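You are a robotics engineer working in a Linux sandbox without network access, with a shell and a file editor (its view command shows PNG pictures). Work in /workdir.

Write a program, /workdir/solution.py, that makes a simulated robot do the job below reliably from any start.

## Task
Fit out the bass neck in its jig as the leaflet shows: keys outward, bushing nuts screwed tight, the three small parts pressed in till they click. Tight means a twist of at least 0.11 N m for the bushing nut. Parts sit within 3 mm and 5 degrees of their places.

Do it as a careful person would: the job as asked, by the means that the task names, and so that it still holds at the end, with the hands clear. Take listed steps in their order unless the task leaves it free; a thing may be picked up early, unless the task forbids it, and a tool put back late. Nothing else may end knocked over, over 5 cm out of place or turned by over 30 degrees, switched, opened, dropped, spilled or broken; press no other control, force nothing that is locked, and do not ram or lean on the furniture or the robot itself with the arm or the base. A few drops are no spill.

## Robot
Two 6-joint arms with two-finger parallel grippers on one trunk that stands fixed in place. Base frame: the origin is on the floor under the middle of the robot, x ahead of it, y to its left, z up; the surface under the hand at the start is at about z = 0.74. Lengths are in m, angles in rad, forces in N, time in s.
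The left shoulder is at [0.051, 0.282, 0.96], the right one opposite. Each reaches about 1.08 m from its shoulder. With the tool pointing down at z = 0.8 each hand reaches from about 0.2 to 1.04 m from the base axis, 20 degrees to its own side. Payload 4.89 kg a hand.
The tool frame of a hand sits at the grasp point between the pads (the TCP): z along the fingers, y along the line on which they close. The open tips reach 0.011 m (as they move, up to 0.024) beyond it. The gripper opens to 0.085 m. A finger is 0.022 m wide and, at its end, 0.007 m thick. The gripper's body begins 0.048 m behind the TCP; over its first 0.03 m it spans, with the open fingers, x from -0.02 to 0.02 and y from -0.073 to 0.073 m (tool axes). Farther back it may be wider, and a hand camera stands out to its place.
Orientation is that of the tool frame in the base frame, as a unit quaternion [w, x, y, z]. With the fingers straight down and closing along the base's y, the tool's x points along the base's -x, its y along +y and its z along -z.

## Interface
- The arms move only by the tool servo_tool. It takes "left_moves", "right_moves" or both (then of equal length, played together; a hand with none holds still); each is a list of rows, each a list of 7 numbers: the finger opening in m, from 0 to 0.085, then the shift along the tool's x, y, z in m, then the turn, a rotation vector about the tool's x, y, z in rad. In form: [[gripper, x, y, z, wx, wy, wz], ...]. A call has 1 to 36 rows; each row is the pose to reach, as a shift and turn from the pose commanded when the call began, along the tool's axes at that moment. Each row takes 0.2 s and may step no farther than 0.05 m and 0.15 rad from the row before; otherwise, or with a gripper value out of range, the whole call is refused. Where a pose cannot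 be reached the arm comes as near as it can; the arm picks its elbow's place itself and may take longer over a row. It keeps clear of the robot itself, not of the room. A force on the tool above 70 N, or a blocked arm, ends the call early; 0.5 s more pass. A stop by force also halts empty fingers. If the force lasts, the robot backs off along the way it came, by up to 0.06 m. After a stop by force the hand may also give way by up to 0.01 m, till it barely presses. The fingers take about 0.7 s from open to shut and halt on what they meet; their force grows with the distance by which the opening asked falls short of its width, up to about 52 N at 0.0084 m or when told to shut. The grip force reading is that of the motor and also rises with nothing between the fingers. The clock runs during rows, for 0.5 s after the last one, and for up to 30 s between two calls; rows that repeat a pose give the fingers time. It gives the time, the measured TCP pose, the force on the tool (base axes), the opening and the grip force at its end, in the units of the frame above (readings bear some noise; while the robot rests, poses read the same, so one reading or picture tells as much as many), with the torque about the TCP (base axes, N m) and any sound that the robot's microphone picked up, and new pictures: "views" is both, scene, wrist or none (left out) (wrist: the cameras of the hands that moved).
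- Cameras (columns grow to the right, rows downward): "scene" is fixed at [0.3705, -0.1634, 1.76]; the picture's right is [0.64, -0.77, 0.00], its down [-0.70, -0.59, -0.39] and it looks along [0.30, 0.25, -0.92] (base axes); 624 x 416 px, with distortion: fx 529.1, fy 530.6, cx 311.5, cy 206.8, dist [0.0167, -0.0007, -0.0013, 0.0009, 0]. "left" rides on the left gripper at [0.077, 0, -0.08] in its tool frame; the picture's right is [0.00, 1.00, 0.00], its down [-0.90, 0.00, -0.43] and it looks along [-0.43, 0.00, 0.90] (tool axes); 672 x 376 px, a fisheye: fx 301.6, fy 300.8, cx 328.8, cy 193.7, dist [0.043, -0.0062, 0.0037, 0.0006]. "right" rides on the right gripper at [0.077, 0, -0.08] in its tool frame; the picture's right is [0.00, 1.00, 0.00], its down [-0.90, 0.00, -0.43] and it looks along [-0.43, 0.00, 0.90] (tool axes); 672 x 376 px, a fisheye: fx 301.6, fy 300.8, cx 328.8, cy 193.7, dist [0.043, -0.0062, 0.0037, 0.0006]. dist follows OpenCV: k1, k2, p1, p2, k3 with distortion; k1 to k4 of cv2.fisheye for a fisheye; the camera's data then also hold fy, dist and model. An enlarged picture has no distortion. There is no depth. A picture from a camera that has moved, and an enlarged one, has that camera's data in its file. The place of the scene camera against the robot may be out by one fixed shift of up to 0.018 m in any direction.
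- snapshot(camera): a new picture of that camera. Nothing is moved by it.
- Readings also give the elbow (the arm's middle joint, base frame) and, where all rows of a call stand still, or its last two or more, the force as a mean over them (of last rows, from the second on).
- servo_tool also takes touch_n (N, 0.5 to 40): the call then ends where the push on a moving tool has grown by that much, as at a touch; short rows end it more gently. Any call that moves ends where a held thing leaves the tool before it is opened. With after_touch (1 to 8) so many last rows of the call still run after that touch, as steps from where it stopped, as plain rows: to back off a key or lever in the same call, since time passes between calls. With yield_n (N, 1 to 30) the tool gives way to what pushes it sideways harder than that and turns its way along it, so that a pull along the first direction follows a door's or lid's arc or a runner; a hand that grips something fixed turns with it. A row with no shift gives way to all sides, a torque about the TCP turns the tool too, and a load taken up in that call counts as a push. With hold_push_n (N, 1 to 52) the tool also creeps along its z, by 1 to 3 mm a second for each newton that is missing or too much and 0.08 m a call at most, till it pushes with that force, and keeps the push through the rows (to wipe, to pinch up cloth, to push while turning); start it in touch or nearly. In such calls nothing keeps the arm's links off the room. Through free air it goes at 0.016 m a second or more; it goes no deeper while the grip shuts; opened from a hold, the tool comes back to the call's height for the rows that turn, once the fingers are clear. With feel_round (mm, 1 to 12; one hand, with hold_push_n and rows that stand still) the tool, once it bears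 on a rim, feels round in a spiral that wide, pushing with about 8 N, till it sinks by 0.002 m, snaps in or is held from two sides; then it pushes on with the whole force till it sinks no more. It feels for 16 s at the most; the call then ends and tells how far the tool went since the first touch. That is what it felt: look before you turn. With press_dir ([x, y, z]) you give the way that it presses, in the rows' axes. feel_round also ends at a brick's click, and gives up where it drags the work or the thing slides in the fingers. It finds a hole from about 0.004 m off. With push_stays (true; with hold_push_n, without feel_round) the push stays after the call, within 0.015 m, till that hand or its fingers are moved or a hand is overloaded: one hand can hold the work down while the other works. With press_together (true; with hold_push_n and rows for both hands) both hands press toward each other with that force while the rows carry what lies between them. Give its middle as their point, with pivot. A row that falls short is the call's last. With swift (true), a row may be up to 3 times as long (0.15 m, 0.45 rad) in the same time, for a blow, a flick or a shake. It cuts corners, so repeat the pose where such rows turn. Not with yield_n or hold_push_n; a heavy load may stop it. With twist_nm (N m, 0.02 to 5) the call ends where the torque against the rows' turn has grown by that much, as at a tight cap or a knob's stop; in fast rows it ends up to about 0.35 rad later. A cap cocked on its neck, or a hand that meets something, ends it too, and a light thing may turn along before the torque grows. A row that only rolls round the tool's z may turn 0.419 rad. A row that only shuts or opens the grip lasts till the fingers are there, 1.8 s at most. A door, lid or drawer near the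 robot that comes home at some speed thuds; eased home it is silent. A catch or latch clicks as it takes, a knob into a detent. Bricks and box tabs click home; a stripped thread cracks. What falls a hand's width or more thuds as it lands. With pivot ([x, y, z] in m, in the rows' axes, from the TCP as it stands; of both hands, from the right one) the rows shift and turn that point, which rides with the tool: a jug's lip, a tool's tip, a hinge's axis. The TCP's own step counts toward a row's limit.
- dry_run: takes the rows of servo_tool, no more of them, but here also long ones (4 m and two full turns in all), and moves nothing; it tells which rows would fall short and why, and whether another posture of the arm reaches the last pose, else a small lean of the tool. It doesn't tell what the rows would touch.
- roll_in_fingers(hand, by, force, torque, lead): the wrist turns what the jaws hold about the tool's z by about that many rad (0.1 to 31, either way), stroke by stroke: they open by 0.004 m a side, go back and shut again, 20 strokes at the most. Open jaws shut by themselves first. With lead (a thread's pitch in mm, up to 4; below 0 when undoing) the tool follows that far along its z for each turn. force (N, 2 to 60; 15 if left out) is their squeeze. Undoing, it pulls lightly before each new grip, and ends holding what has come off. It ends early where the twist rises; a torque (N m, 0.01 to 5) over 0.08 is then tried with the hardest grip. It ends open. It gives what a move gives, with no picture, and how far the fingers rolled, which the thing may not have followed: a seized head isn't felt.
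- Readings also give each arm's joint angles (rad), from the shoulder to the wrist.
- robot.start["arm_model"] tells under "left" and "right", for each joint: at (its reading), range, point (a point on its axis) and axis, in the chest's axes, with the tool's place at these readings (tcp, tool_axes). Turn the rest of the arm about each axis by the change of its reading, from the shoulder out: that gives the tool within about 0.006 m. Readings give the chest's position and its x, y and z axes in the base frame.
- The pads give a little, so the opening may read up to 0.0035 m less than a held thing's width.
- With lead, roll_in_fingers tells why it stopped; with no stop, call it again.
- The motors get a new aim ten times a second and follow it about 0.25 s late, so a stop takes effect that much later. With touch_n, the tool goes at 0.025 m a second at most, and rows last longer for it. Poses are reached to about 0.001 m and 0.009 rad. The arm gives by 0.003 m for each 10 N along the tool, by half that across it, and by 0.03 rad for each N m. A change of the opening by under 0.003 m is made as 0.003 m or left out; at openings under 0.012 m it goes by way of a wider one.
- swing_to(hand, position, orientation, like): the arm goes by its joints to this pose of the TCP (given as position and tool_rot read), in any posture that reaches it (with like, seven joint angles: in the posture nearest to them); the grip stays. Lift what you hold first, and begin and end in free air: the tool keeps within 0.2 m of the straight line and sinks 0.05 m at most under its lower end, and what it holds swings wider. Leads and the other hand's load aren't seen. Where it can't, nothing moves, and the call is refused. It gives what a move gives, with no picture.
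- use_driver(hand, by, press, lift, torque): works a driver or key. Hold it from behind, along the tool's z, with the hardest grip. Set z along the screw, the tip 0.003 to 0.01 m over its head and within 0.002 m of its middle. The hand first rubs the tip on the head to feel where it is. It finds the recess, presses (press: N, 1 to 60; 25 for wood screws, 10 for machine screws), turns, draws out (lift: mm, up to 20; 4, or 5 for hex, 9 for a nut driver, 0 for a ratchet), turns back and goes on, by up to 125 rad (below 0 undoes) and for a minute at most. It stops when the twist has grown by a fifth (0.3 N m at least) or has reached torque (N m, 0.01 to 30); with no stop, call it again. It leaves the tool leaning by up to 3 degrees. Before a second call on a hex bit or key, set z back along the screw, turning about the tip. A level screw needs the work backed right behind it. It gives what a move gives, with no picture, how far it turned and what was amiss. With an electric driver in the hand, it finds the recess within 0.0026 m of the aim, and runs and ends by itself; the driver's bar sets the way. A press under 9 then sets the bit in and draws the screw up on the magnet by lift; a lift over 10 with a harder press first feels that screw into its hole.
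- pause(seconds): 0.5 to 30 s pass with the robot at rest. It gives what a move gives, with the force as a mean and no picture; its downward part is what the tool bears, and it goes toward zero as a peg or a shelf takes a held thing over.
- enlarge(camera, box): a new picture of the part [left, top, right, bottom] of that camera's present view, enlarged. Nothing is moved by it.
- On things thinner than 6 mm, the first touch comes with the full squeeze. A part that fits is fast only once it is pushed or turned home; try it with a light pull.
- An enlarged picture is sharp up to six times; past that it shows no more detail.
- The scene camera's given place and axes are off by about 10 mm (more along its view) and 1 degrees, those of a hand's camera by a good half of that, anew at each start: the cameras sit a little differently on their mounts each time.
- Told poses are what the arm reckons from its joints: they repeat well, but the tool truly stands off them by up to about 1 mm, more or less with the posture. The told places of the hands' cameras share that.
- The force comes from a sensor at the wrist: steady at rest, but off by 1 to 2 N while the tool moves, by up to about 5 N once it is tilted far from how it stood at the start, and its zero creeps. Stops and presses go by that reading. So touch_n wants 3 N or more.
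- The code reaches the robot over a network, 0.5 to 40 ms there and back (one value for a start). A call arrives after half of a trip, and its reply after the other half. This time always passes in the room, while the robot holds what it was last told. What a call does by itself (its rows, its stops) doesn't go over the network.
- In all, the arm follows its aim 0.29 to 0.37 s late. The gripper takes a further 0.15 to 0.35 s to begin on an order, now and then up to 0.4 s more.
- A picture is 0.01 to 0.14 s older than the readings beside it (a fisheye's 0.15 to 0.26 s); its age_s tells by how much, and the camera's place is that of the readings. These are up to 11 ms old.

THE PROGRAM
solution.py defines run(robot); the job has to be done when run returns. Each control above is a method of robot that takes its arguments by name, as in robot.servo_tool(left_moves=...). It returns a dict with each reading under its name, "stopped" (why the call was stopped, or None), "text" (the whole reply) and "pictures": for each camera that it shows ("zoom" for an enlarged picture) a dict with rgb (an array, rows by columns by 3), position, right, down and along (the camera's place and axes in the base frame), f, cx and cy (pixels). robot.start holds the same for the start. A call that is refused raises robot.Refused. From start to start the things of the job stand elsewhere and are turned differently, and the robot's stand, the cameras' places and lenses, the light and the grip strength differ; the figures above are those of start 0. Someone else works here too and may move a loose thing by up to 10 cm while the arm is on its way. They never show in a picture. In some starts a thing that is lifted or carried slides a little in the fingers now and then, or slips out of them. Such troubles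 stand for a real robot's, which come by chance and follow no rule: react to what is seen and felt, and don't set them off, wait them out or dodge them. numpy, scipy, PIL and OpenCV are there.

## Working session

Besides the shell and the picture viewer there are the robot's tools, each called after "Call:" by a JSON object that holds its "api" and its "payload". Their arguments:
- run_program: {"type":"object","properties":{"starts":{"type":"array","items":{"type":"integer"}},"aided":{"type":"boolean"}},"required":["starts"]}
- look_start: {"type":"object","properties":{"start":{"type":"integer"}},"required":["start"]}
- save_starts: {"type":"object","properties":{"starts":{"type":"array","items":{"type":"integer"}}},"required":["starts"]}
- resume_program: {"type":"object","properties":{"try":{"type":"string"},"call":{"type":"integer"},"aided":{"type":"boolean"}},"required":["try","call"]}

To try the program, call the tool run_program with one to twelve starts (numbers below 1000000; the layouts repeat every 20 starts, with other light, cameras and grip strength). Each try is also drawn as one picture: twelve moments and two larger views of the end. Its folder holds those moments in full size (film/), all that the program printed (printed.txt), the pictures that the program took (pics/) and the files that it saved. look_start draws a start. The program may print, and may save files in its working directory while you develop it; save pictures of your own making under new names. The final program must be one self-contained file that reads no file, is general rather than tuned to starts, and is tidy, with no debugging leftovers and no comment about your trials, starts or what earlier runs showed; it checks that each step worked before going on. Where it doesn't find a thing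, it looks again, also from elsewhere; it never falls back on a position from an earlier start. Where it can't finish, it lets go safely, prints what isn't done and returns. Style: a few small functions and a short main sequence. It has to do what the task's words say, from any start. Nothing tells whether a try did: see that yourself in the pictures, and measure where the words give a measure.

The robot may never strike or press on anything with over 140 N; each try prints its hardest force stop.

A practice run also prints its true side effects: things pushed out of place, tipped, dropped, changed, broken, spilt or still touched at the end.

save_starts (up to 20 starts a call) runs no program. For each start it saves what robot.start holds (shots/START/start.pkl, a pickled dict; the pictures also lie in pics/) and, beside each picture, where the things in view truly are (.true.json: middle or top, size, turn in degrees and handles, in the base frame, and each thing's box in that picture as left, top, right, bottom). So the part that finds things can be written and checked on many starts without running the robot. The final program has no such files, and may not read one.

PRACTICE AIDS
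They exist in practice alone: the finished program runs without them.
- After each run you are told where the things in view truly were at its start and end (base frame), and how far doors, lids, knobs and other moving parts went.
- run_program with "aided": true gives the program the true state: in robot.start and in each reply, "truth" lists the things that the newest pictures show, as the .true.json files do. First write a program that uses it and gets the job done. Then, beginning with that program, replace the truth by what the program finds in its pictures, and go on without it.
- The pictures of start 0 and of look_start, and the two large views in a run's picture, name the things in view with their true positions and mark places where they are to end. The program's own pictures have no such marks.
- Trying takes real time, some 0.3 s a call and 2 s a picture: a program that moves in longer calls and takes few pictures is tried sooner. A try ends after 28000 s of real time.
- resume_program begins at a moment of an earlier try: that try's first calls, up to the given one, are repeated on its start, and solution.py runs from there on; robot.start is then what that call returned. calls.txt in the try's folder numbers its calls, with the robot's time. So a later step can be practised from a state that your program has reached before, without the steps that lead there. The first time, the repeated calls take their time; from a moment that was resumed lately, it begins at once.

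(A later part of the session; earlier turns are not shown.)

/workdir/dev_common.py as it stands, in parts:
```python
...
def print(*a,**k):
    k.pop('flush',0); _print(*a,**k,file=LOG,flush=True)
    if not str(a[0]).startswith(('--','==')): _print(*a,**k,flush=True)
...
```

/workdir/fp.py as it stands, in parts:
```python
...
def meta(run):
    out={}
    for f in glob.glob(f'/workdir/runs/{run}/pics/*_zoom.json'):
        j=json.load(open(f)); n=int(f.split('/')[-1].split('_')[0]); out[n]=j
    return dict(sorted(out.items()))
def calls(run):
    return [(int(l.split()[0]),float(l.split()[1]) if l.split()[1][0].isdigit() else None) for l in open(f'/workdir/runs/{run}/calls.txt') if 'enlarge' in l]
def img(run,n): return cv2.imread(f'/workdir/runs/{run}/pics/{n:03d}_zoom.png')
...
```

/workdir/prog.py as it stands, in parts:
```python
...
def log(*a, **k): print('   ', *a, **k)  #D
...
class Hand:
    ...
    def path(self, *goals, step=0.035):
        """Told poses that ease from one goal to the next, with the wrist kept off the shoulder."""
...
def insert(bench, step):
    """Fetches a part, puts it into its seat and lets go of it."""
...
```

Call:
{"api": "run_program", "payload": {"starts": [120,122,127,131,135,138]}}

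```text
start 120: the program ran to its end; ended at 3525 s after 1422 calls; force stops 0; side effects: none; picture: runs/041_start120/film.png
truly, at the start (base frame, m): bass neck middle [0.852, -0.143, 0.752], turned -92.0 degrees; machine head middle [0.557, 0.3, 0.766], turned 11.0 degrees; machine head middle [0.527, 0.037, 0.766], turned 172.0 degrees; machine head middle [0.733, -0.308, 0.766], turned 85.0 degrees; machine head middle [0.612, -0.299, 0.766], turned 46.0 degrees; bushing nut middle [0.58, 0.039, 0.748], turned -167.0 degrees; bushing nut middle [0.645, 0.37, 0.748], turned -40.0 degrees; bushing nut middle [0.844, 0.142, 0.748], turned -134.0 degrees; bushing nut middle [0.571, -0.04, 0.748], turned -160.0 degrees; string nut middle [0.861, 0.208, 0.743], turned -142.0 degrees; truss rod cover middle [0.498, 0.157, 0.744], turned -152.0 degrees; string retainer middle [0.617, 0.079, 0.749], turned -111.0 degrees; parts board middle [0.755, 0.321, 0.749], turned -90.0 degrees; orange t-shirt middle [0.778, -0.626, 0.776], its own corners (two of the hem, then the upper outer ends) [[0.699, -0.631, 0.745], [0.771, -0.622, 0.745], [0.827, -0.724, 0.745], [0.723, -0.549, 0.745]], the middle of its top edge [0.862, -0.649, 0.749], 21% lying open; bass body middle [0.736, 0.577, 0.767], turned -90.0 degrees; white tub middle [0.775, -0.635, 0.775], turned -90.0 degrees
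truly, at the end (base frame, m): bass neck middle [0.712, -0.038, 0.785], turned -90.0 degrees; machine head middle [0.76, 0.178, 0.784], turned -91.0 degrees; machine head middle [0.664, 0.179, 0.784], turned 88.0 degrees; machine head middle [0.76, 0.125, 0.785], turned -93.0 degrees; machine head middle [0.664, 0.127, 0.785], turned 88.0 degrees; bushing nut middle [0.687, 0.178, 0.789], turned -165.0 degrees; bushing nut middle [0.687, 0.126, 0.789], turned -45.0 degrees; bushing nut middle [0.737, 0.178, 0.789], turned -163.0 degrees; bushing nut middle [0.737, 0.126, 0.789], turned -168.0 degrees; string nut middle [0.712, 0.043, 0.796], turned -90.0 degrees; truss rod cover middle [0.712, 0.071, 0.786], turned -90.0 degrees; string retainer middle [0.712, 0.1, 0.789], turned 178.0 degrees; clothes brush middle [0.465, -0.675, 0.818], turned -82.0 degrees; folded orange t-shirt middle [0.507, -0.677, 0.792], turned -90.0 degrees; sticker roll middle [0.555, -0.69, 0.814], turned -90.0 degrees; folded orange t-shirt middle [0.52, -0.678, 0.771], turned -89.0 degrees
Trouble: the string nut has not clicked home
Trouble: the string nut has not clicked home
Trouble: the string nut has not clicked home
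Trouble: the string nut is not in its seat
Trouble: the string nut is not where it was
The neck is fitted out.

start 122: the program ran to its end; ended at 2590 s after 1023 calls; force stops 0; side effects: none; picture: runs/041_start122/film.png
truly, at the start (base frame, m): bass neck middle [0.768, -0.184, 0.752], turned -89.0 degrees; machine head middle [0.396, -0.08, 0.766], turned 56.0 degrees; machine head middle [0.492, -0.073, 0.766], turned -47.0 degrees; machine head middle [0.378, -0.184, 0.766], turned -121.0 degrees; machine head middle [0.489, -0.256, 0.766], turned 11.0 degrees; bushing nut middle [0.712, 0.218, 0.748], turned -48.0 degrees; bushing nut middle [0.669, 0.223, 0.76], turned 5.0 degrees; bushing nut middle [0.487, 0.323, 0.748], turned -175.0 degrees; bushing nut middle [0.505, 0.065, 0.748], turned 83.0 degrees; string nut middle [0.602, -0.136, 0.755], turned 53.0 degrees; truss rod cover middle [0.373, 0.125, 0.744], turned -149.0 degrees; string retainer middle [0.759, 0.196, 0.749], turned 113.0 degrees; parts board middle [0.588, 0.265, 0.749], turned -86.0 degrees; bass body middle [0.636, 0.528, 0.767], turned -90.0 degrees; bass neck leaflet middle [0.927, -0.179, 0.879], turned -88.0 degrees; bass body leaflet middle [0.924, 0.52, 0.879], turned -90.0 degrees
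truly, at the end (base frame, m): bass neck middle [0.613, -0.088, 0.785], turned -90.0 degrees; machine head middle [0.564, 0.129, 0.784], turned 88.0 degrees; machine head middle [0.66, 0.127, 0.784], turned -92.0 degrees; machine head middle [0.564, 0.077, 0.785], turned 88.0 degrees; machine head middle [0.66, 0.075, 0.785], turned -92.0 degrees; bushing nut middle [0.637, 0.076, 0.789], turned -75.0 degrees; bushing nut middle [0.637, 0.128, 0.789], turned 16.0 degrees; bushing nut middle [0.587, 0.076, 0.789], turned 49.0 degrees; bushing nut middle [0.587, 0.128, 0.789], turned 45.0 degrees; string nut middle [0.612, -0.007, 0.796], turned -90.0 degrees; truss rod cover middle [0.612, 0.022, 0.786], turned -90.0 degrees; string retainer middle [0.612, 0.05, 0.789], turned 89.0 degrees; clothes brush middle [0.365, -0.725, 0.818], turned -82.0 degrees; sticker roll middle [0.455, -0.74, 0.814], turned -90.0 degrees; folded orange t-shirt middle [0.407, -0.727, 0.792], turned -90.0 degrees; folded orange t-shirt middle [0.42, -0.728, 0.771], turned -89.0 degrees
The neck is fitted out.

start 127: the program ran to its end; ended at 2699 s after 1140 calls; force stops 0; side effects: none; picture: runs/041_start127/film.png
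truly, at the start (base frame, m): bass neck middle [0.727, -0.157, 0.752], turned -90.0 degrees; machine head middle [0.375, 0.108, 0.766], turned -171.0 degrees; machine head middle [0.346, 0.198, 0.766], turned -72.0 degrees; machine head middle [0.395, -0.147, 0.766], turned 36.0 degrees; machine head middle [0.502, -0.133, 0.766], turned -10.0 degrees; bushing nut middle [0.469, 0.419, 0.748], turned -26.0 degrees; bushing nut middle [0.435, 0.154, 0.748], turned 115.0 degrees; bushing nut middle [0.375, 0.311, 0.748], turned -154.0 degrees; bushing nut middle [0.636, 0.394, 0.76], turned 12.0 degrees; string nut middle [0.756, 0.194, 0.743], turned 50.0 degrees; truss rod cover middle [0.643, 0.023, 0.744], turned 177.0 degrees; string retainer middle [0.401, 0.358, 0.749], turned 103.0 degrees; parts board middle [0.557, 0.339, 0.749], turned -88.0 degrees; bass body leaflet middle [0.874, 0.62, 0.879], turned -90.0 degrees; bass neck leaflet middle [0.881, -0.005, 0.879], turned -91.0 degrees
truly, at the end (base frame, m): bass neck middle [0.563, 0.012, 0.785], turned -90.0 degrees; machine head middle [0.514, 0.228, 0.784], turned 88.0 degrees; machine head middle [0.61, 0.227, 0.784], turned -92.0 degrees; machine head middle [0.514, 0.177, 0.785], turned 87.0 degrees; machine head middle [0.61, 0.175, 0.785], turned -91.0 degrees; bushing nut middle [0.537, 0.176, 0.789], turned 135.0 degrees; bushing nut middle [0.537, 0.228, 0.789], turned 137.0 degrees; bushing nut middle [0.587, 0.176, 0.789], turned -162.0 degrees; bushing nut middle [0.587, 0.228, 0.789], turned -43.0 degrees; string nut middle [0.563, 0.094, 0.796], turned 90.0 degrees; truss rod cover middle [0.563, 0.122, 0.786], turned -89.0 degrees; string retainer middle [0.563, 0.15, 0.789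], turned 94.0 degrees; sticker roll middle [0.405, -0.64, 0.814], turned -90.0 degrees; clothes brush middle [0.315, -0.625, 0.818], turned -82.0 degrees; folded orange t-shirt middle [0.357, -0.627, 0.792], turned -90.0 degrees; folded orange t-shirt middle [0.37, -0.628, 0.771], turned -89.0 degrees
Trouble: the machine head has slipped out
Trouble: the machine head has slipped out
Trouble: the bushing nut is not where it was
Trouble: the bushing nut has slipped out
The neck is fitted out.

start 131: the program ran to its end; ended at 2402 s after 1028 calls; force stops 0; side effects: none; picture: runs/041_start131/film.png
truly, at the start (base frame, m): bass neck middle [0.703, -0.352, 0.752], turned -86.0 degrees; machine head middle [0.336, -0.145, 0.766], turned 65.0 degrees; machine head middle [0.41, -0.13, 0.766], turned 3.0 degrees; machine head middle [0.456, -0.245, 0.766], turned 104.0 degrees; machine head middle [0.407, -0.451, 0.766], turned -67.0 degrees; bushing nut middle [0.447, 0.217, 0.748], turned 74.0 degrees; bushing nut middle [0.49, 0.078, 0.748], turned 39.0 degrees; bushing nut middle [0.689, 0.106, 0.748], turned 12.0 degrees; bushing nut middle [0.61, 0.184, 0.76], turned 157.0 degrees; string nut middle [0.352, -0.05, 0.743], turned -33.0 degrees; truss rod cover middle [0.332, 0.104, 0.744], turned -70.0 degrees; string retainer middle [0.4, -0.044, 0.749], turned -14.0 degrees; parts board middle [0.565, 0.156, 0.749], turned -90.0 degrees
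truly, at the end (base frame, m): bass neck middle [0.563, -0.188, 0.785], turned -90.0 degrees; machine head middle [0.514, 0.029, 0.784], turned 88.0 degrees; machine head middle [0.61, 0.027, 0.784], turned -92.0 degrees; machine head middle [0.61, -0.025, 0.785], turned -92.0 degrees; machine head middle [0.514, -0.023, 0.785], turned 87.0 degrees; bushing nut middle [0.537, -0.024, 0.789], turned 105.0 degrees; bushing nut middle [0.587, -0.024, 0.789], turned 45.0 degrees; bushing nut middle [0.587, 0.028, 0.789], turned -76.0 degrees; bushing nut middle [0.537, 0.028, 0.789], turned 106.0 degrees; string nut middle [0.563, -0.106, 0.796], turned -90.0 degrees; truss rod cover middle [0.563, -0.078, 0.786], turned -90.0 degrees; string retainer middle [0.562, -0.05, 0.789], turned -47.0 degrees; scrap tray middle [0.52, 0.705, 0.752], turned -90.0 degrees; sticker roll middle [0.405, -0.84, 0.814], turned -90.0 degrees; clothes brush middle [0.315, -0.825, 0.818], turned -82.0 degrees; folded orange t-shirt middle [0.357, -0.827, 0.792], turned -90.0 degrees
The neck is fitted out.

start 135: the program ran to its end; ended at 2506 s after 1129 calls; force stops 0; side effects: none; picture: runs/041_start135/film.png
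truly, at the start (base frame, m): bass neck middle [0.76, -0.342, 0.752], turned -86.0 degrees; machine head middle [0.41, -0.209, 0.766], turned 93.0 degrees; machine head middle [0.54, -0.307, 0.766], turned -152.0 degrees; machine head middle [0.457, -0.435, 0.766], turned 70.0 degrees; machine head middle [0.441, -0.126, 0.766], turned -6.0 degrees; bushing nut middle [0.71, 0.11, 0.75], turned -176.0 degrees; bushing nut middle [0.428, -0.044, 0.748], turned -49.0 degrees; bushing nut middle [0.61, -0.151, 0.76], turned -172.0 degrees; bushing nut middle [0.623, 0.22, 0.748], turned 33.0 degrees; string nut middle [0.47, 0.046, 0.743], turned 87.0 degrees; truss rod cover middle [0.311, -0.138, 0.744], turned 13.0 degrees; string retainer middle [0.461, 0.085, 0.749], turned -132.0 degrees; parts board middle [0.595, 0.145, 0.749], turned -90.0 degrees; sticker roll middle [0.455, -0.84, 0.814], turned -90.0 degrees; clothes brush middle [0.365, -0.825, 0.818], turned -82.0 degrees; folded orange t-shirt middle [0.407, -0.827, 0.792], turned -90.0 degrees
truly, at the end (base frame, m): bass neck middle [0.613, -0.188, 0.785], turned -90.0 degrees; machine head middle [0.564, 0.029, 0.784], turned 88.0 degrees; machine head middle [0.66, -0.025, 0.785], turned -92.0 degrees; machine head middle [0.564, -0.023, 0.785], turned 88.0 degrees; machine head middle [0.66, 0.027, 0.784], turned -92.0 degrees; bushing nut middle [0.587, -0.024, 0.789], turned 164.0 degrees; bushing nut middle [0.587, 0.028, 0.789], turned -73.0 degrees; bushing nut middle [0.637, -0.024, 0.789], turned -132.0 degrees; bushing nut middle [0.637, 0.028, 0.789], turned -75.0 degrees; string nut middle [0.613, -0.106, 0.796], turned 90.0 degrees; truss rod cover middle [0.613, -0.078, 0.786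], turned -90.0 degrees; string retainer middle [0.613, -0.05, 0.789], turned -119.0 degrees; clothes brush middle [0.365, -0.825, 0.818], turned -82.0 degrees; sticker roll middle [0.455, -0.84, 0.814], turned -90.0 degrees; folded orange t-shirt middle [0.407, -0.827, 0.792], turned -90.0 degrees; scrap tray middle [0.57, 0.705, 0.752], turned -90.0 degrees
The neck is fitted out.

start 138: the program ran to its end; ended at 2514 s after 1092 calls; force stops 0; side effects: none; picture: runs/041_start138/film.png
truly, at the start (base frame, m): bass neck middle [0.652, -0.249, 0.752], turned 87.0 degrees; machine head middle [0.407, 0.027, 0.766], turned 170.0 degrees; machine head middle [0.417, -0.066, 0.766], turned -49.0 degrees; machine head middle [0.406, -0.432, 0.766], turned 101.0 degrees; machine head middle [0.313, -0.135, 0.766], turned -19.0 degrees; bushing nut middle [0.703, 0.211, 0.748], turned 98.0 degrees; bushing nut middle [0.677, 0.159, 0.748], turned 84.0 degrees; bushing nut middle [0.673, 0.273, 0.748], turned -89.0 degrees; bushing nut middle [0.425, 0.227, 0.748], turned -60.0 degrees; string nut middle [0.506, 0.002, 0.745], turned 172.0 degrees; truss rod cover middle [0.747, 0.092, 0.744], turned -79.0 degrees; string retainer middle [0.37, 0.261, 0.749], turned -122.0 degrees; parts board middle [0.545, 0.245, 0.749], turned -90.0 degrees; orange t-shirt middle [0.628, -0.676, 0.776], its own corners (two of the hem, then the upper outer ends) [[0.549, -0.68, 0.745], [0.621, -0.672, 0.745], [0.677, -0.774, 0.745], [0.573, -0.599, 0.745]], the middle of its top edge [0.712, -0.699, 0.749], 21% lying open; sticker roll middle [0.405, -0.74, 0.814], turned -90.0 degrees; white tub middle [0.625, -0.685, 0.775], turned -90.0 degrees
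truly, at the end (base frame, m): bass neck middle [0.563, -0.088, 0.785], turned -90.0 degrees; machine head middle [0.61, 0.127, 0.784], turned -91.0 degrees; machine head middle [0.514, 0.129, 0.784], turned 88.0 degrees; machine head middle [0.514, 0.077, 0.785], turned 88.0 degrees; machine head middle [0.61, 0.075, 0.785], turned -92.0 degrees; bushing nut middle [0.587, 0.076, 0.789], turned 43.0 degrees; bushing nut middle [0.587, 0.128, 0.789], turned 50.0 degrees; bushing nut middle [0.537, 0.076, 0.789], turned 165.0 degrees; bushing nut middle [0.537, 0.128, 0.789], turned -75.0 degrees; string nut middle [0.562, -0.006, 0.796], turned -90.0 degrees; truss rod cover middle [0.562, 0.022, 0.786], turned -89.0 degrees; string retainer middle [0.562, 0.05, 0.789], turned -118.0 degrees; sticker roll middle [0.405, -0.74, 0.814], turned -90.0 degrees; clothes brush middle [0.315, -0.725, 0.818], turned -82.0 degrees; folded orange t-shirt middle [0.357, -0.727, 0.792], turned -90.0 degrees; folded orange t-shirt middle [0.37, -0.728, 0.771], turned -89.0 degrees
Trouble: the machine head is not where it was
The neck is fitted out.
```

```bash
cd /workdir && cmp solution.py tmp/final_v2.py && echo same && cat fp.py && ls runs/041_start120 | head && cat runs/041_start120/printed.txt | head -20 && tail -3 runs/041_start120/calls.txt && python3 fp.py 041_start120 list 850 1330 | cut -c1-150
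```

```text
same
"pictures of a final run: fp.py RUN list a b | show scale cols n n n"
import sys,glob,json,numpy as np,cv2
def meta(run):
    out={}
    for f in glob.glob(f'/workdir/runs/{run}/pics/*_zoom.json'):
        j=json.load(open(f)); n=int(f.split('/')[-1].split('_')[0]); out[n]=j
    return dict(sorted(out.items()))
def calls(run):
    return [(int(l.split()[0]),float(l.split()[1]) if l.split()[1][0].isdigit() else None) for l in open(f'/workdir/runs/{run}/calls.txt') if 'enlarge' in l]
def img(run,n): return cv2.imread(f'/workdir/runs/{run}/pics/{n:03d}_zoom.png')
if __name__=='__main__':
    run=sys.argv[1]; M=meta(run); C=dict(zip(M,calls(run)))
    if sys.argv[2]=='list':
        for n,j in M.items():
            if int(sys.argv[3])<=C[n][0]<=int(sys.argv[4]):
                h,w=img(run,n).shape[:2]; d=np.array(j['along'])+np.array(j['right'])*(w/2-j['cx'])/j['f']+np.array(j['down'])*(h/2-j['cy'])/j['f']
                p=np.array(j['position']); q=p+d*(0.75-p[2])/d[2]
                print(n,'call',C[n],'eye',(p*1e3).round().astype(int),'at',(q[:2]*1e3).round().astype(int),'f',round(j['f']))
    else:
        s,cols=float(sys.argv[3]),int(sys.argv[4]); ims=[]
        for n in map(int,sys.argv[5:]):
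            im=img(run,n); cv2.putText(im,str(n),(5,30),0,1,(0,255,255),2); ims.append(cv2.resize(im,None,fx=s,fy=s,interpolation=cv2.INTER_AREA))
        h=max(i.shape[0] for i in ims); w=max(i.shape[1] for i in ims); rows=-(-len(ims)//cols); A=np.zeros((h*rows,w*cols,3),np.uint8)
        for k,i in enumerate(ims): A[k//cols*h:k//cols*h+i.shape[0],k%cols*w:k%cols*w+i.shape[1]]=i
        cv2.imwrite('/workdir/tmp/a.png',A)
calls.txt
film
film.png
pics
printed.txt
solution.py
Trouble: the string nut has not clicked home
Trouble: the string nut has not clicked home
Trouble: the string nut has not clicked home
Trouble: the string nut is not in its seat
Trouble: the string nut is not where it was
The neck is fitted out.
1420 3517.0 s enlarge
1421 3522.1 s servo_tool
1422 3524.6 s servo_tool
926 call (865, 2195.5) eye [642  45 952] at [738  41] f 1008
927 call (866, 2195.6) eye [642  45 952] at [737  40] f 673
931 call (870, 2199.0) eye [642  45 953] at [738  41] f 1008
932 call (871, 2199.1) eye [642  45 953] at [737  40] f 673
936 call (875, 2203.6) eye [ 576   -6 1037] at [654 -10] f 573
938 call (877, 2206.2) eye [ 676   -6 1037] at [754  -9] f 573
940 call (879, 2208.7) eye [ 676   94 1037] at [754  91] f 573
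942 call (881, 2211.3) eye [ 576   94 1037] at [654  90] f 572
944 call (883, 2234.8) eye [676 -55 989] at [723  -2] f 1075
947 call (886, 2241.3) eye [676  37 990] at [718 -20] f 1088
950 call (889, 2254.3) eye [736 -63 999] at [690  -7] f 1080
954 call (893, 2267.4) eye [734  24 999] at [684 -28] f 1075
958 call (896, 2291.9) eye [708   4 941] at [745  46] f 1082
961 call (899, 2298.4) eye [708  97 941] at [741  50] f 1076
964 call (902, 2312.0) eye [778  -9 993] at [733  47] f 1081
968 call (906, 2325.1) eye [778  80 994] at [728  28] f 1081
971 call (909, 2340.2) eye [735 145 941] at [772 187] f 1076
974 call (912, 2346.7) eye [735 237 941] at [768 192] f 1083
979 call (917, 2366.4) eye [672 -99 938] at [706 -55] f 1078
982 call (920, 2372.8) eye [671  -7 937] at [708 -50] f 1069
985 call (923, 2386.5) eye [ 730 -116 1000] at [680 -61] f 1076
989 call (927, 2399.7) eye [ 730  -28 1000] at [684 -85] f 1068
995 call (932, 2418.7) eye [675 148 942] at [712 191] f 1083
998 call (935, 2425.1) eye [674 241 941] at [708 195] f 1083
1001 call (938, 2435.6) eye [678  -2 996] at [726  53] f 1082
1004 call (941, 2442.0) eye [678  91 996] at [721  31] f 1075
1007 call (944, 2453.7) eye [750   1 991] at [706  55] f 1080
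1011 call (948, 2466.8) eye [750  89 991] at [701  37] f 1075
1015 call (952, 2480.9) eye [ 393 -390 1034] at [ 471 -388] f 571
1017 call (954, 2483.7) eye [ 526 -389 1034] at [ 603 -388] f 570
1019 call (956, 2486.4) eye [ 659 -389 1034] at [ 737 -388] f 573
1021 call (958, 2489.2) eye [ 793 -389 1034] at [ 871 -388] f 571
1023 call (960, 2491.9) eye [ 792 -256 1033] at [ 870 -255] f 571
1025 call (962, 2494.7) eye [ 659 -256 1034] at [ 737 -255] f 573
1027 call (964, 2497.4) eye [ 526 -256 1034] at [ 604 -255] f 571
1029 call (966, 2500.2) eye [ 393 -257 1033] at [ 471 -255] f 573
1031 call (968, 2502.9) eye [ 392 -123 1034] at [ 470 -121] f 571
1033 call (970, 2505.7) eye [ 526 -123 1033] at [ 604 -122] f 571
1035 call (972, 2508.4) eye [ 660 -123 1033] at [ 737 -121] f 569
1037 call (974, 2511.1) eye [ 792 -122 1034] at [ 871 -122] f 572
1042 call (979, 2527.1) eye [ 696   12 1057] at [874   8] f 697
1044 call (981, 2529.2) eye [ 663   12 1037] at [741   8] f 575
1046 call (983, 2532.0) eye [ 529   12 1037] at [607   8] f 575
1048 call (985, 2534.7) eye [ 396   13 1037] at [474   9] f 575
1050 call (987, 2537.5) eye [ 396  145 1037] at [474 141] f 575
1052 call (989, 2540.2) eye [ 529  146 1037] at [607 142] f 575
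1054 call (991, 2543.0) eye [ 662  145 1036] at [740 142] f 573
1057 call (993, 2545.7) eye [ 795  146 1037] at [874 142] f 575
1059 call (995, 2548.5) eye [ 796  279 1036] at [874 275] f 571
1061 call (997, 2551.2) eye [ 662  278 1037] at [741 275] f 576
1063 call (999, 2554.0) eye [ 529  278 1037] at [607 275] f 575
1065 call (1001, 2556.7) eye [ 396  278 1037] at [474 275] f 575
1067 call (1003, 2559.4) eye [ 396  412 1037] at [474 408] f 575
1069 call (1005, 2562.2) eye [ 529  412 1037] at [607 408] f 575
1071 call (1007, 2564.9) eye [ 662  412 1037] at [740 409] f 573
1073 call (1009, 2567.1) eye [ 696  412 1057] at [874 409] f 695
1077 call (1013, 2608.2) eye [ 666 -331  988] at [ 709 -274] f 1078
1080 call (1016, 2614.6) eye [ 666 -240  988] at [ 712 -293] f 1075
1083 call (1019, 2625.5) eye [ 756 -318  987] at [ 708 -265] f 1078
1087 call (1023, 2638.6) eye [ 756 -230  986] at [ 711 -284] f 1069
1090 call (1026, 2652.9) eye [ 462 -510  941] at [ 498 -464] f 1078
1093 call (1029, 2659.3) eye [ 463 -418  940] at [ 500 -460] f 1074
1096 call (1032, 2669.7) eye [ 725 -567  959] at [ 911 -465] f 1630
1099 call (1035, 2676.7) eye [ 779 -296  958] at [ 913 -462] f 1631
1104 call (1039, 2708.8) eye [312 273 943] at [350 315] f 1081
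1107 call (1042, 2715.2) eye [312 365 943] at [346 319] f 1088
1110 call (1045, 2733.5) eye [737 425 941] at [775 467] f 1082
1113 call (1048, 2739.9) eye [738 517 941] at [771 472] f 1083
1116 call (1051, 2749.8) eye [743 389 942] at [781 431] f 1081
1119 call (1054, 2756.3) eye [744 481 942] at [777 435] f 1083
1122 call (1057, 2769.3) eye [811 398 942] at [776 442] f 1074
1126 call (1061, 2782.4) eye [811 487 942] at [772 446] f 1080
1129 call (1064, 2796.3) eye [696 425 941] at [733 467] f 1082
1132 call (1067, 2802.8) eye [696 517 941] at [729 471] f 1083
1136 call (1071, 2816.2) eye [ 708 -609  958] at [ 894 -506] f 1644
1139 call (1074, 2823.2) eye [ 763 -337  957] at [ 897 -502] f 1630
1142 call (1077, 2833.3) eye [ 363 -511  939] at [ 397 -465] f 1083
1145 call (1080, 2839.8) eye [ 362 -419  939] at [ 399 -460] f 1068
1149 call (1083, 2849.4) eye [ 536 -510  939] at [ 571 -465] f 1083
1152 call (1086, 2855.8) eye [ 537 -418  939] at [ 573 -460] f 1075
1155 call (1089, 2865.3) eye [678 -98 940] at [712 -53] f 1088
1158 call (1092, 2871.8) eye [678  -6 941] at [714 -49] f 1080
1163 call (1097, 2891.5) eye [769 -85 990] at [725 -31] f 1080
1167 call (1101, 2904.7) eye [770   2 990] at [720 -48] f 1080
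1171 call (1105, 2922.1) eye [ 568 -507  940] at [ 601 -462] f 1081
1174 call (1108, 2928.6) eye [ 568 -414  940] at [ 603 -458] f 1081
1178 call (1112, 2941.1) eye [677 368 941] at [716 410] f 1082
1181 call (1115, 2947.5) eye [677 460 942] at [711 414] f 1082
1185 call (1119, 2961.5) eye [794 338 951] at [717 430] f 1303
1189 call (1123, 2975.4) eye [794 525 950] at [713 437] f 1294
1193 call (1127, 2990.5) eye [603  83 942] at [640 125] f 1089
1196 call (1130, 2996.9) eye [602 175 942] at [636 129] f 1081
1200 call (1133, 3010.1) eye [664  81 967] at [624 130] f 1081
1204 call (1137, 3023.2) eye [663 170 966] at [619 123] f 1080
1207 call (1140, 3037.5) eye [674  -2 992] at [721  51] f 1083
1210 call (1143, 3043.9) eye [674  90 992] at [716  33] f 1089
1213 call (1146, 3055.7) eye [750   0 991] at [706  55] f 1081
1217 call (1150, 3068.9) eye [750  88 991] at [700  37] f 1081
1222 call (1155, 3087.9) eye [708 -56 930] at [707  71] f 1011
1241 call (1174, 3128.9) eye [538 -44 937] at [574  -3] f 1075
1244 call (1177, 3135.3) eye [538  48 938] at [571   3] f 1076
1246 call (1179, 3140.5) eye [570 100 874] at [569  10] f 1010
1265 call (1197, 3175.7) eye [488 -44 937] at [525  -2] f 1075
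1268 call (1200, 3182.1) eye [488  48 937] at [520   3] f 1077
1273 call (1205, 3199.8) eye [486 -68 894] at [523   1] f 1028
1277 call (1209, 3207.0) eye [ 385  -52 1034] at [462 -49] f 570
1279 call (1211, 3209.5) eye [ 486  -52 1034] at [562 -49] f 569
1284 call (1216, 3223.5) eye [ 490   52 1036] at [566  47] f 572
1286 call (1218, 3226.1) eye [ 390   52 1037] at [465  48] f 572
1291 call (1223, 3240.9) eye [ 494 -131  935] at [527 -85] f 1082
1294 call (1226, 3247.3) eye [494 -38 934] at [529 -79] f 1074
1297 call (1229, 3255.0) eye [ 494 -131  934] at [527 -85] f 1069
1300 call (1232, 3261.5) eye [494 -38 935] at [529 -79] f 1074
1303 call (1235, 3269.8) eye [ 491 -150  894] at [529 -82] f 1028
1322 call (1254, 3294.1) eye [636  42 925] at [776  44] f 767
1323 call (1255, 3294.2) eye [636  42 925] at [792  45] f 450
1330 call (1262, 3301.5) eye [638  39 914] at [770  40] f 767
1331 call (1263, 3301.7) eye [638  39 914] at [785  41] f 450
1338 call (1270, 3310.3) eye [635  42 907] at [759  45] f 767
1339 call (1271, 3310.4) eye [635  42 907] at [773  45] f 450
1346 call (1278, 3321.1) eye [636  40 940] at [739  44] f 999
1347 call (1279, 3321.1) eye [636  40 940] at [736  45] f 640
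1363 call (1294, 3340.6) eye [635  42 940] at [740  44] f 1004
1364 call (1295, 3340.7) eye [635  42 940] at [737  44] f 643
1369 call (1300, 3355.4) eye [462 110 936] at [499 152] f 1082
1372 call (1303, 3361.8) eye [462 203 936] at [494 159] f 1083
1375 call (1306, 3369.3) eye [427 119 895] at [496 153] f 1084
1389 call (1320, 3388.9) eye [714 -10 913] at [717 119] f 798
1390 call (1321, 3389.0) eye [714 -10 913] at [720 135] f 448
1396 call (1327, 3395.5) eye [712  -7 902] at [713 116] f 798
1397 call (1328, 3395.6) eye [712  -7 902] at [715 132] f 448
```

```bash
cd /workdir && python3 fp.py 041_start120 list 740 866 | cut -c1-100; python3 - <<'E'
import sys; sys.path.insert(0,'/workdir')
from fp import *
M=meta('041_start120'); C=dict(zip(M,calls('041_start120')))
print([n for n in M if 760<=C[n][0]<=872])
E
```

```text
799 call (740, 2005.9) eye [537 256 934] at [574 296] f 1075
802 call (743, 2012.3) eye [537 348 934] at [570 304] f 1082
805 call (746, 2020.5) eye [655 349 874] at [578 307] f 1011
831 call (771, 2066.0) eye [487 255 938] at [525 297] f 1076
834 call (774, 2072.4) eye [488 347 939] at [521 303] f 1076
837 call (777, 2081.7) eye [530 225 895] at [532 303] f 1029
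853 call (793, 2104.0) eye [638  44 926] at [778  40] f 759
854 call (794, 2104.1) eye [638  44 926] at [795  38] f 448
858 call (798, 2108.5) eye [676  41 939] at [750  36] f 759
859 call (799, 2108.6) eye [676  41 938] at [762  34] f 448
867 call (807, 2120.7) eye [642  44 952] at [738  41] f 1007
868 call (808, 2120.7) eye [642  44 952] at [738  41] f 670
885 call (825, 2145.5) eye [642  45 952] at [738  40] f 1007
886 call (826, 2145.6) eye [642  45 952] at [738  40] f 670
890 call (830, 2149.0) eye [642  45 952] at [738  41] f 1013
891 call (831, 2149.0) eye [642  45 952] at [738  40] f 673
901 call (841, 2166.1) eye [642  45 953] at [737  41] f 1014
902 call (842, 2166.2) eye [642  45 953] at [737  40] f 676
906 call (846, 2169.6) eye [642  45 953] at [738  41] f 1020
907 call (847, 2169.6) eye [642  45 953] at [737  40] f 676
926 call (865, 2195.5) eye [642  45 952] at [738  41] f 1008
927 call (866, 2195.6) eye [642  45 952] at [737  40] f 673
[831, 834, 837, 853, 854, 858, 859, 867, 868, 885, 886, 890, 891, 901, 902, 906, 907, 926, 927, 931, 932]
```

```bash
cd /workdir && python3 fp.py 041_start120 show 0.45 4 831 837 853 858 867 885 901 926 931 1001 1207 1222; sed -n '790,872p' runs/041_start120/calls.txt | awk '{printf "%s:%s:%s ",$1,$2,substr($4,1,3)}'
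```

```text
790:2098.6:ser 791:2102.7:ser 792:2104.0:ser 793:2104.0:enl 794:2104.1:enl 795:2106.1:ser 796:2107.6:ser 797:2108.4:ser 798:2108.5:enl 799:2108.6:enl 800:2110.3:ser 801:2111.4:ser 802:2113.5:ser 803:2115.4:ser 804:2117.7:ser 805:2119.4:ser 806:2120.7:ser 807:2120.7:enl 808:2120.7:enl 809:2122.7:ser 810:2125.0:ser 811:2126.1:ser 812:2127.2:ser 813:2128.3:ser 814:2129.3:ser 815:2130.4:ser 816:2131.5:ser 817:2132.6:ser 818:2134.4:ser 819:2136.3:ser 820:2138.1:ser 821:2140.0:ser 822:2141.9:ser 823:2143.4:ser 824:2145.5:ser 825:2145.5:enl 826:2145.6:enl 827:2146.8:ser 828:2147.6:ser 829:2148.9:ser 830:2149.0:enl 831:2149.0:enl 832:2151.0:ser 833:2153.3:ser 834:2155.0:ser 835:2156.8:ser 836:2158.7:ser 837:2160.6:ser 838:2162.5:ser 839:2164.0:ser 840:2166.1:ser 841:2166.1:enl 842:2166.2:enl 843:2167.4:ser 844:2168.2:ser 845:2169.5:ser 846:2169.6:enl 847:2169.6:enl 848:2171.6:ser 849:2173.9:ser 850:2175.0:ser 851:2176.1:ser 852:2177.1:ser 853:2178.2:ser 854:2179.3:ser 855:2180.4:ser 856:2181.5:ser 857:2182.6:ser 858:2184.4:ser 859:2186.3:ser 860:2188.2:ser 861:2190.1:ser 862:2191.9:ser 863:2193.4:ser 864:2195.5:ser 865:2195.5:enl 866:2195.6:enl 867:2196.8:ser 868:2197.7:ser 869:2199.0:ser 870:2199.0:enl 871:2199.1:enl 872:2200.2:ser 
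```

View /workdir/tmp/a.png

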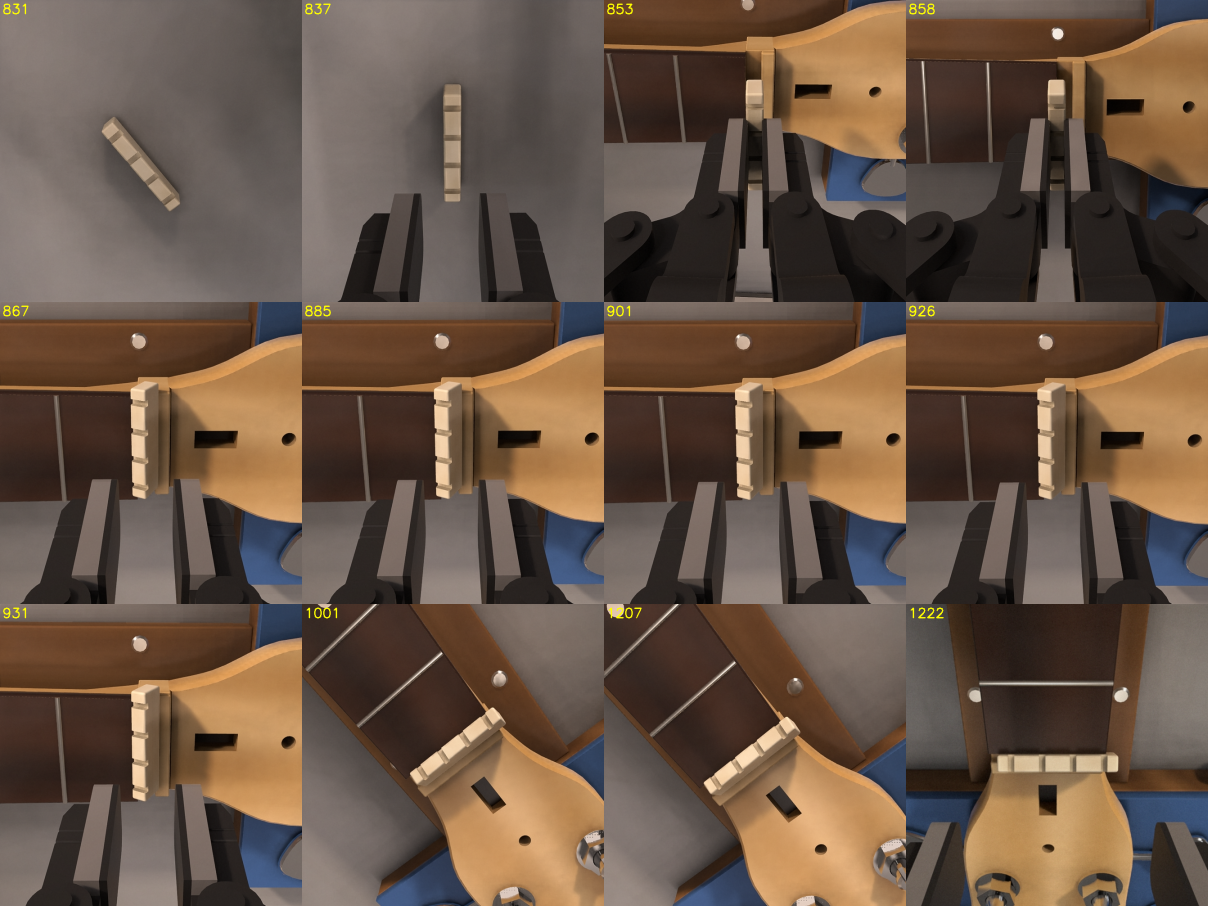

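```bash
cd /workdir && python3 - <<'E'
import sys; sys.path.insert(0,'/workdir')
from fp import *
M=meta('041_start120')
for n in (837,853,858,867,1303,1322,1330,1338):
    j=M[n]; print(n,np.round(j['position'],4),np.round(j['along'],3),np.round(j['right'],3),j['f'],j['cx'],j['cy'])
I=[img('041_start120',n)[120:520,230:440] for n in (853,858,1322,1330,1338)]
cv2.imwrite('tmp/a.png',np.hstack(I))
E
grep -h -A12 -E "step 9 string" runs/0[23]*/log.txt | grep -c sight; grep -E "^ +sight" runs/02[4-9]*/log.txt runs/0[34]*/log.txt | python3 -c "
import sys,re,numpy as np
for l in sys.stdin:
    g=re.findall(r'\[(.*?)\]',l); e,d,r=[np.array(x.split(),float) for x in g[:3]]
    if abs(r).max()>90 or abs(d).max()>3: print(l.strip()[:150])
"
```

```text
837 [0.53   0.2247 0.8952] [-0.006  0.435 -0.9  ] [-1.    -0.013  0.   ] 1028.8 351.9 289.6
853 [0.638  0.044  0.9262] [ 0.43   0.002 -0.903] [-0.007  1.    -0.002] 759.3 352.3 159.8
858 [0.6756 0.041  0.9386] [ 0.147 -0.005 -0.989] [ 0.003  1.    -0.005] 759.3 352.3 159.8
867 [0.6416 0.0445 0.9517] [ 0.36  -0.004 -0.933] [ 0.003  1.    -0.003] 1007.4 346.4 256.9
1303 [ 0.4908 -0.1498  0.8936] [ 0.229  0.368 -0.901] [-0.853  0.522 -0.004] 1028.1 318.1 286.0
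1322 [0.6361 0.0415 0.9249] [ 0.433 -0.001 -0.901] [-0.004  1.    -0.003] 767.0 327.4 160.2
1330 [0.6384 0.0392 0.9143] [ 0.433 -0.005 -0.901] [ 0.004  1.    -0.003] 767.0 327.4 160.2
1338 [0.6352 0.0425 0.9066] [ 0.428  0.004 -0.904] [0.013 1.    0.011] 767.0 327.4 160.2
10
runs/024_start11/log.txt:    sight 96 [0.5  0.58 0.57 0.59] [ 3.6 -0.1 -0.2] [ 10.6 132.6  10.5]    base [-0.1  0.1  0. ] 0.78
runs/024_start12/log.txt:    sight 176 [0.52 0.63 0.55 0.62] [-3.1 -0.2  0.1] [ -5.1 -42.1   9.6]    base [ 0.5 -0.7  0. ] 0.64
runs/026_start14/log.txt:    sight 84 [0.34 0.68 0.44 0.52] [-4.   0.5 21.6] [-49.7 -93.3  -3.3]    base [0. 0. 0.] 0.00
runs/026_start14/log.txt:    sight 85 [0.76 0.7  0.53 0.41] [-1.1  1.1  4.6] [ -5.1 -15.5   2.4]    base [0. 0. 0.] 0.00
runs/026_start14/log.txt:    sight 86 [0.59 0.82 0.59 0.59] [-3.2 -1.3 10.3] [  2.7 -43.6  -4.9]    base [0. 0. 0.] 0.00
runs/026_start14/log.txt:    sight 88 [0.65 0.78 0.65 0.58] [  2.7  -0.  -12.2] [-6.3 53.2 -1. ]    base [0. 0. 0.] 0.00
runs/026_start14/log.txt:    sight 89 [0.82 0.82 0.82 0.6 ] [-1.6 -0.4  6.5] [  9.8 -28.8   0.6]    base [0. 0. 0.] 0.00
runs/026_start14/log.txt:    sight 90 [0.67 0.72 0.71 0.48] [  2.7   0.4 -11.3] [ 0.2 50.2 -0.1]    base [0. 0. 0.] 0.00
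runs/026_start14/log.txt:    sight 91 [0.62 0.82 0.62 0.59] [-1.8 -0.3  7.5] [  6.2 -33.2   1.3]    base [0. 0. 0.] 0.00
runs/026_start14/log.txt:    sight 92 [0.61 0.84 0.61 0.66] [  2.5  -0.7 -12.6] [ 6.8 55.1 -1.6]    base [0. 0. 0.] 0.00
runs/026_start14/log.txt:    sight 93 [0.56 0.76 0.72 0.51] [-0.4  0.6  7.8] [  0.3 -34.5   1.9]    base [0. 0. 0.] 0.00
runs/026_start14/log.txt:    sight 94 [0.56 0.83 0.61 0.52] [  0.9  -0.9 -12. ] [ 3.6 52.1 -2.7]    base [0. 0. 0.] 0.00
runs/026_start14/log.txt:    sight 95 [0.62 0.83 0.62 0.61] [-1.7  0.   9.7] [  1.  -41.7   1.3]    base [0. 0. 0.] 0.00
runs/026_start14/log.txt:    sight 96 [0.52 0.72 0.65 0.45] [-2.5  0.5 15.2] [  5.1 -68.2   1. ]    base [0. 0. 0.] 0.00
runs/026_start14/log.txt:    sight 97 [0.56 0.81 0.7  0.55] [-2.1 -0.   3.7] [ -1.9 -15.6   0.7]    base [0. 0. 0.] 0.00
runs/026_start14/log.txt:    sight 98 [0.47 0.81 0.72 0.56] [-5.1 -0.3 16.8] [  1.1 -75.1  -0.5]    base [0. 0. 0.] 0.00
runs/026_start14/log.txt:    sight 99 [0.8  0.8  0.76 0.58] [-1.2  0.7  3.1] [ -1.1 -14.2   2.8]    base [0. 0. 0.] 0.00
runs/026_start14/log.txt:    sight 100 [0.47 0.74 0.72 0.47] [  4.4  -1.2 -14.7] [ 3.3 68.  -5.8]    base [0. 0. 0.] 0.00
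runs/026_start14/log.txt:    sight 101 [0.68 0.7  0.78 0.5 ] [-0.6 -0.2  4.6] [  2.3 -21.3   0.8]    base [0. 0. 0.] 0.00
runs/026_start14/log.txt:    sight 102 [0.47 0.72 0.7  0.47] [  3.7  -0.5 -15.7] [ 7.6 72.2  0.4]    base [0. 0. 0.] 0.00
runs/033_start101/log.txt:    sight 95 [0.42 0.45 0.46 0.49] [ 0.8  0.6 -0.2] [-7.  98.  -4.5]    base [-0.2 -0.4  0. ] 0.85
runs/035_start119/log.txt:    sight 440 [0.34 0.74 0.76 0.75] [-4.7 -0.1  0.1] [  9.6 -47.9  -9.5]    base [ 0.  -0.9  0. ] 0.38
runs/040_start56/log.txt:    sight 164 [0.78 0.78 0.78 0.37] [-0.1 -0.3 -3.3] [  5.  -16.1   1.5]
```

View /workdir/tmp/a.png

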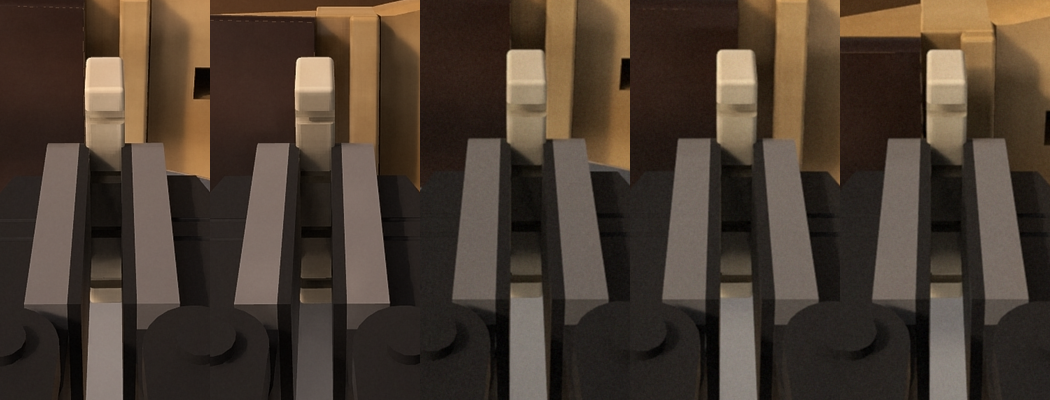

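```bash
cd /workdir && grep -c "has not clicked" runs/*/log.txt | grep -v ":0"; cat exd.py | head -40; cat > t62.py <<'E'
import re,glob,collections,numpy as np
P=collections.defaultdict(list)
for f in sorted(glob.glob('runs/02[4-9]*/log.txt')+glob.glob('runs/0[34]*/log.txt')):
    run=f.split('/')[1]; kind=''
    for l in open(f):
        m=re.match(r'\s+pick \w+ (.*?) (\d+) e',l)
        if m: kind=m[1]
        m=re.match(r'\s+sight (\d+) \[(.*?)\] \[(.*?)\] \[(.*?)\]',l)
        if m and run!='026_start14':
            e,d,r=(np.array(m[k].split(),float) for k in (2,3,4)); P[kind].append((round(e[1:].max()-e[0],2),run[:3]+'_'+run[9:],m[1],d[0],r[1]))
for k in P: print(k,len(P[k]),*[f'\n     {a:.2f} {b}:{c} dx {d} pitch {r}' for a,b,c,d,r in sorted(P[k],reverse=True)[:7]])
E
python3 t62.py
```

```text
"examine cases from logs"
from dv import *
import re,os
def parse(p):
    m=re.match(r"\[(.*)\] yaw (\S+) tilt (\S+)",p); return np.array(m[1].split(),float)*MM,np.radians(float(m[2])),float(m[3])
def cases(run):
    f=f'runs/{run}/log.txt'; f=f if os.path.exists(f) else f'runs/{run}/printed.txt'
    b=Bench.__new__(Bench); b.hands=[]; b.things=[]; b.ground=np.array([[0,.2],[0,-.2]]); s=int(run.split('start')[1])
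    if os.path.exists(f'runs/{run}/state00.pkl'): J=pickle.load(open(f'runs/{run}/state00.pkl','rb'))['things'][0][1]
    else:
        T=pickle.load(open('tmp/cals.pkl','rb'))[20+s%20]['right'][1]; J=pose([*T[:2,3],TABLE],rot(yaw_of(T)*Z)); R=pickle.load(open(f'runs/{run}/views.pkl','rb'))
        J=refine(recorded(run,[i for i in range(len(R)) if R[i]['span']==.33]),JIG.shape,J)
    b.things=[Thing(JIG,J)]
    for l in open(f):
        if m:=re.search(r'big ([a-z ]+) ([\d.]+) (.*)',l):
            p,y,_=parse(m[3])
            if float(m[2])>.55: b.things=b.things+[Thing(NECK if 'neck' in m[1] else BOARD,pose(p,rot(y*Z)))]
        if 'neck in' in l: b.things=[t for t in b.things if t.kind is not NECK]+[Thing(NECK,J@LEAFLET[4].seat)]
        if m:=re.search(r"examine ([\d.]+) \('([a-z ]+)', '(.*)'\) \[(.*)\]",l):
            yield b,float(m[1]),SMALL[m[2]],parse(m[3]),[int(x) for x in m[4].split(',')]
machine head 267 
     0.14 024_5:80 dx 0.2 pitch 41.8 
     0.12 038_59:80 dx -0.3 pitch 19.4 
     0.12 028_69:99 dx 1.0 pitch 19.5 
     0.11 027_49:344 dx 0.8 pitch -12.8 
     0.11 027_49:330 dx 1.0 pitch -6.8 
     0.11 027_49:155 dx -0.6 pitch 36.8 
     0.11 024_11:79 dx 0.4 pitch 45.6
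bass neck 48 
     0.31 036_38:122 dx 0.1 pitch -10.5 
     0.29 036_47:104 dx 0.7 pitch -9.7 
     0.17 028_57:167 dx -0.9 pitch -0.3 
     0.14 036_47:103 dx -0.1 pitch -9.5 
     0.12 038_42:140 dx -0.5 pitch -8.3 
     0.01 033_119:201 dx -1.2 pitch -6.8 
     0.01 027_46:103 dx -0.1 pitch -10.6
bushing nut 176 
     0.29 035_119:138 dx -1.4 pitch -10.1 
     0.22 033_119:227 dx 1.2 pitch 6.0 
     0.01 040_56:217 dx -0.3 pitch -6.3 
     0.01 039_68:282 dx -0.8 pitch -5.5 
     0.01 039_68:273 dx -0.2 pitch -7.5 
     0.01 038_59:184 dx 0.0 pitch -5.7 
     0.01 038_42:183 dx 0.6 pitch -1.2
string nut 66 
     0.15 024_12:175 dx 2.0 pitch 22.5 
     0.14 033_101:176 dx 1.0 pitch -11.0 
     0.11 024_12:176 dx -3.1 pitch -42.1 
     0.10 024_3:233 dx -1.2 pitch -15.3 
     0.05 036_47:216 dx 0.1 pitch 4.5 
     0.03 040_41:304 dx -0.0 pitch 6.8 
     0.01 038_59:216 dx -0.2 pitch -2.5
truss rod cover 53 
     0.11 027_46:170 dx -1.5 pitch 39.7 
     0.07 027_46:171 dx 0.4 pitch -28.7 
     0.05 037_47:13 dx -0.7 pitch -5.0 
     0.05 037_47:12 dx 0.2 pitch 50.4 
     0.05 024_3:240 dx -0.8 pitch -8.8 
     0.03 038_42:213 dx -0.3 pitch 3.7 
     0.03 027_53:169 dx 0.1 pitch 7.1
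string retainer 47 
     0.42 035_119:440 dx -4.7 pitch -47.9 
     0.11 035_119:439 dx 2.1 pitch 47.0 
     0.04 027_48:168 dx 0.1 pitch 0.9 
     0.04 024_11:260 dx -0.4 pitch 1.1 
     0.02 037_47:38 dx 0.7 pitch 2.8 
     0.02 036_38:248 dx -0.2 pitch 2.1 
     0.02 027_47:197 dx -0.1 pitch 4.1
```

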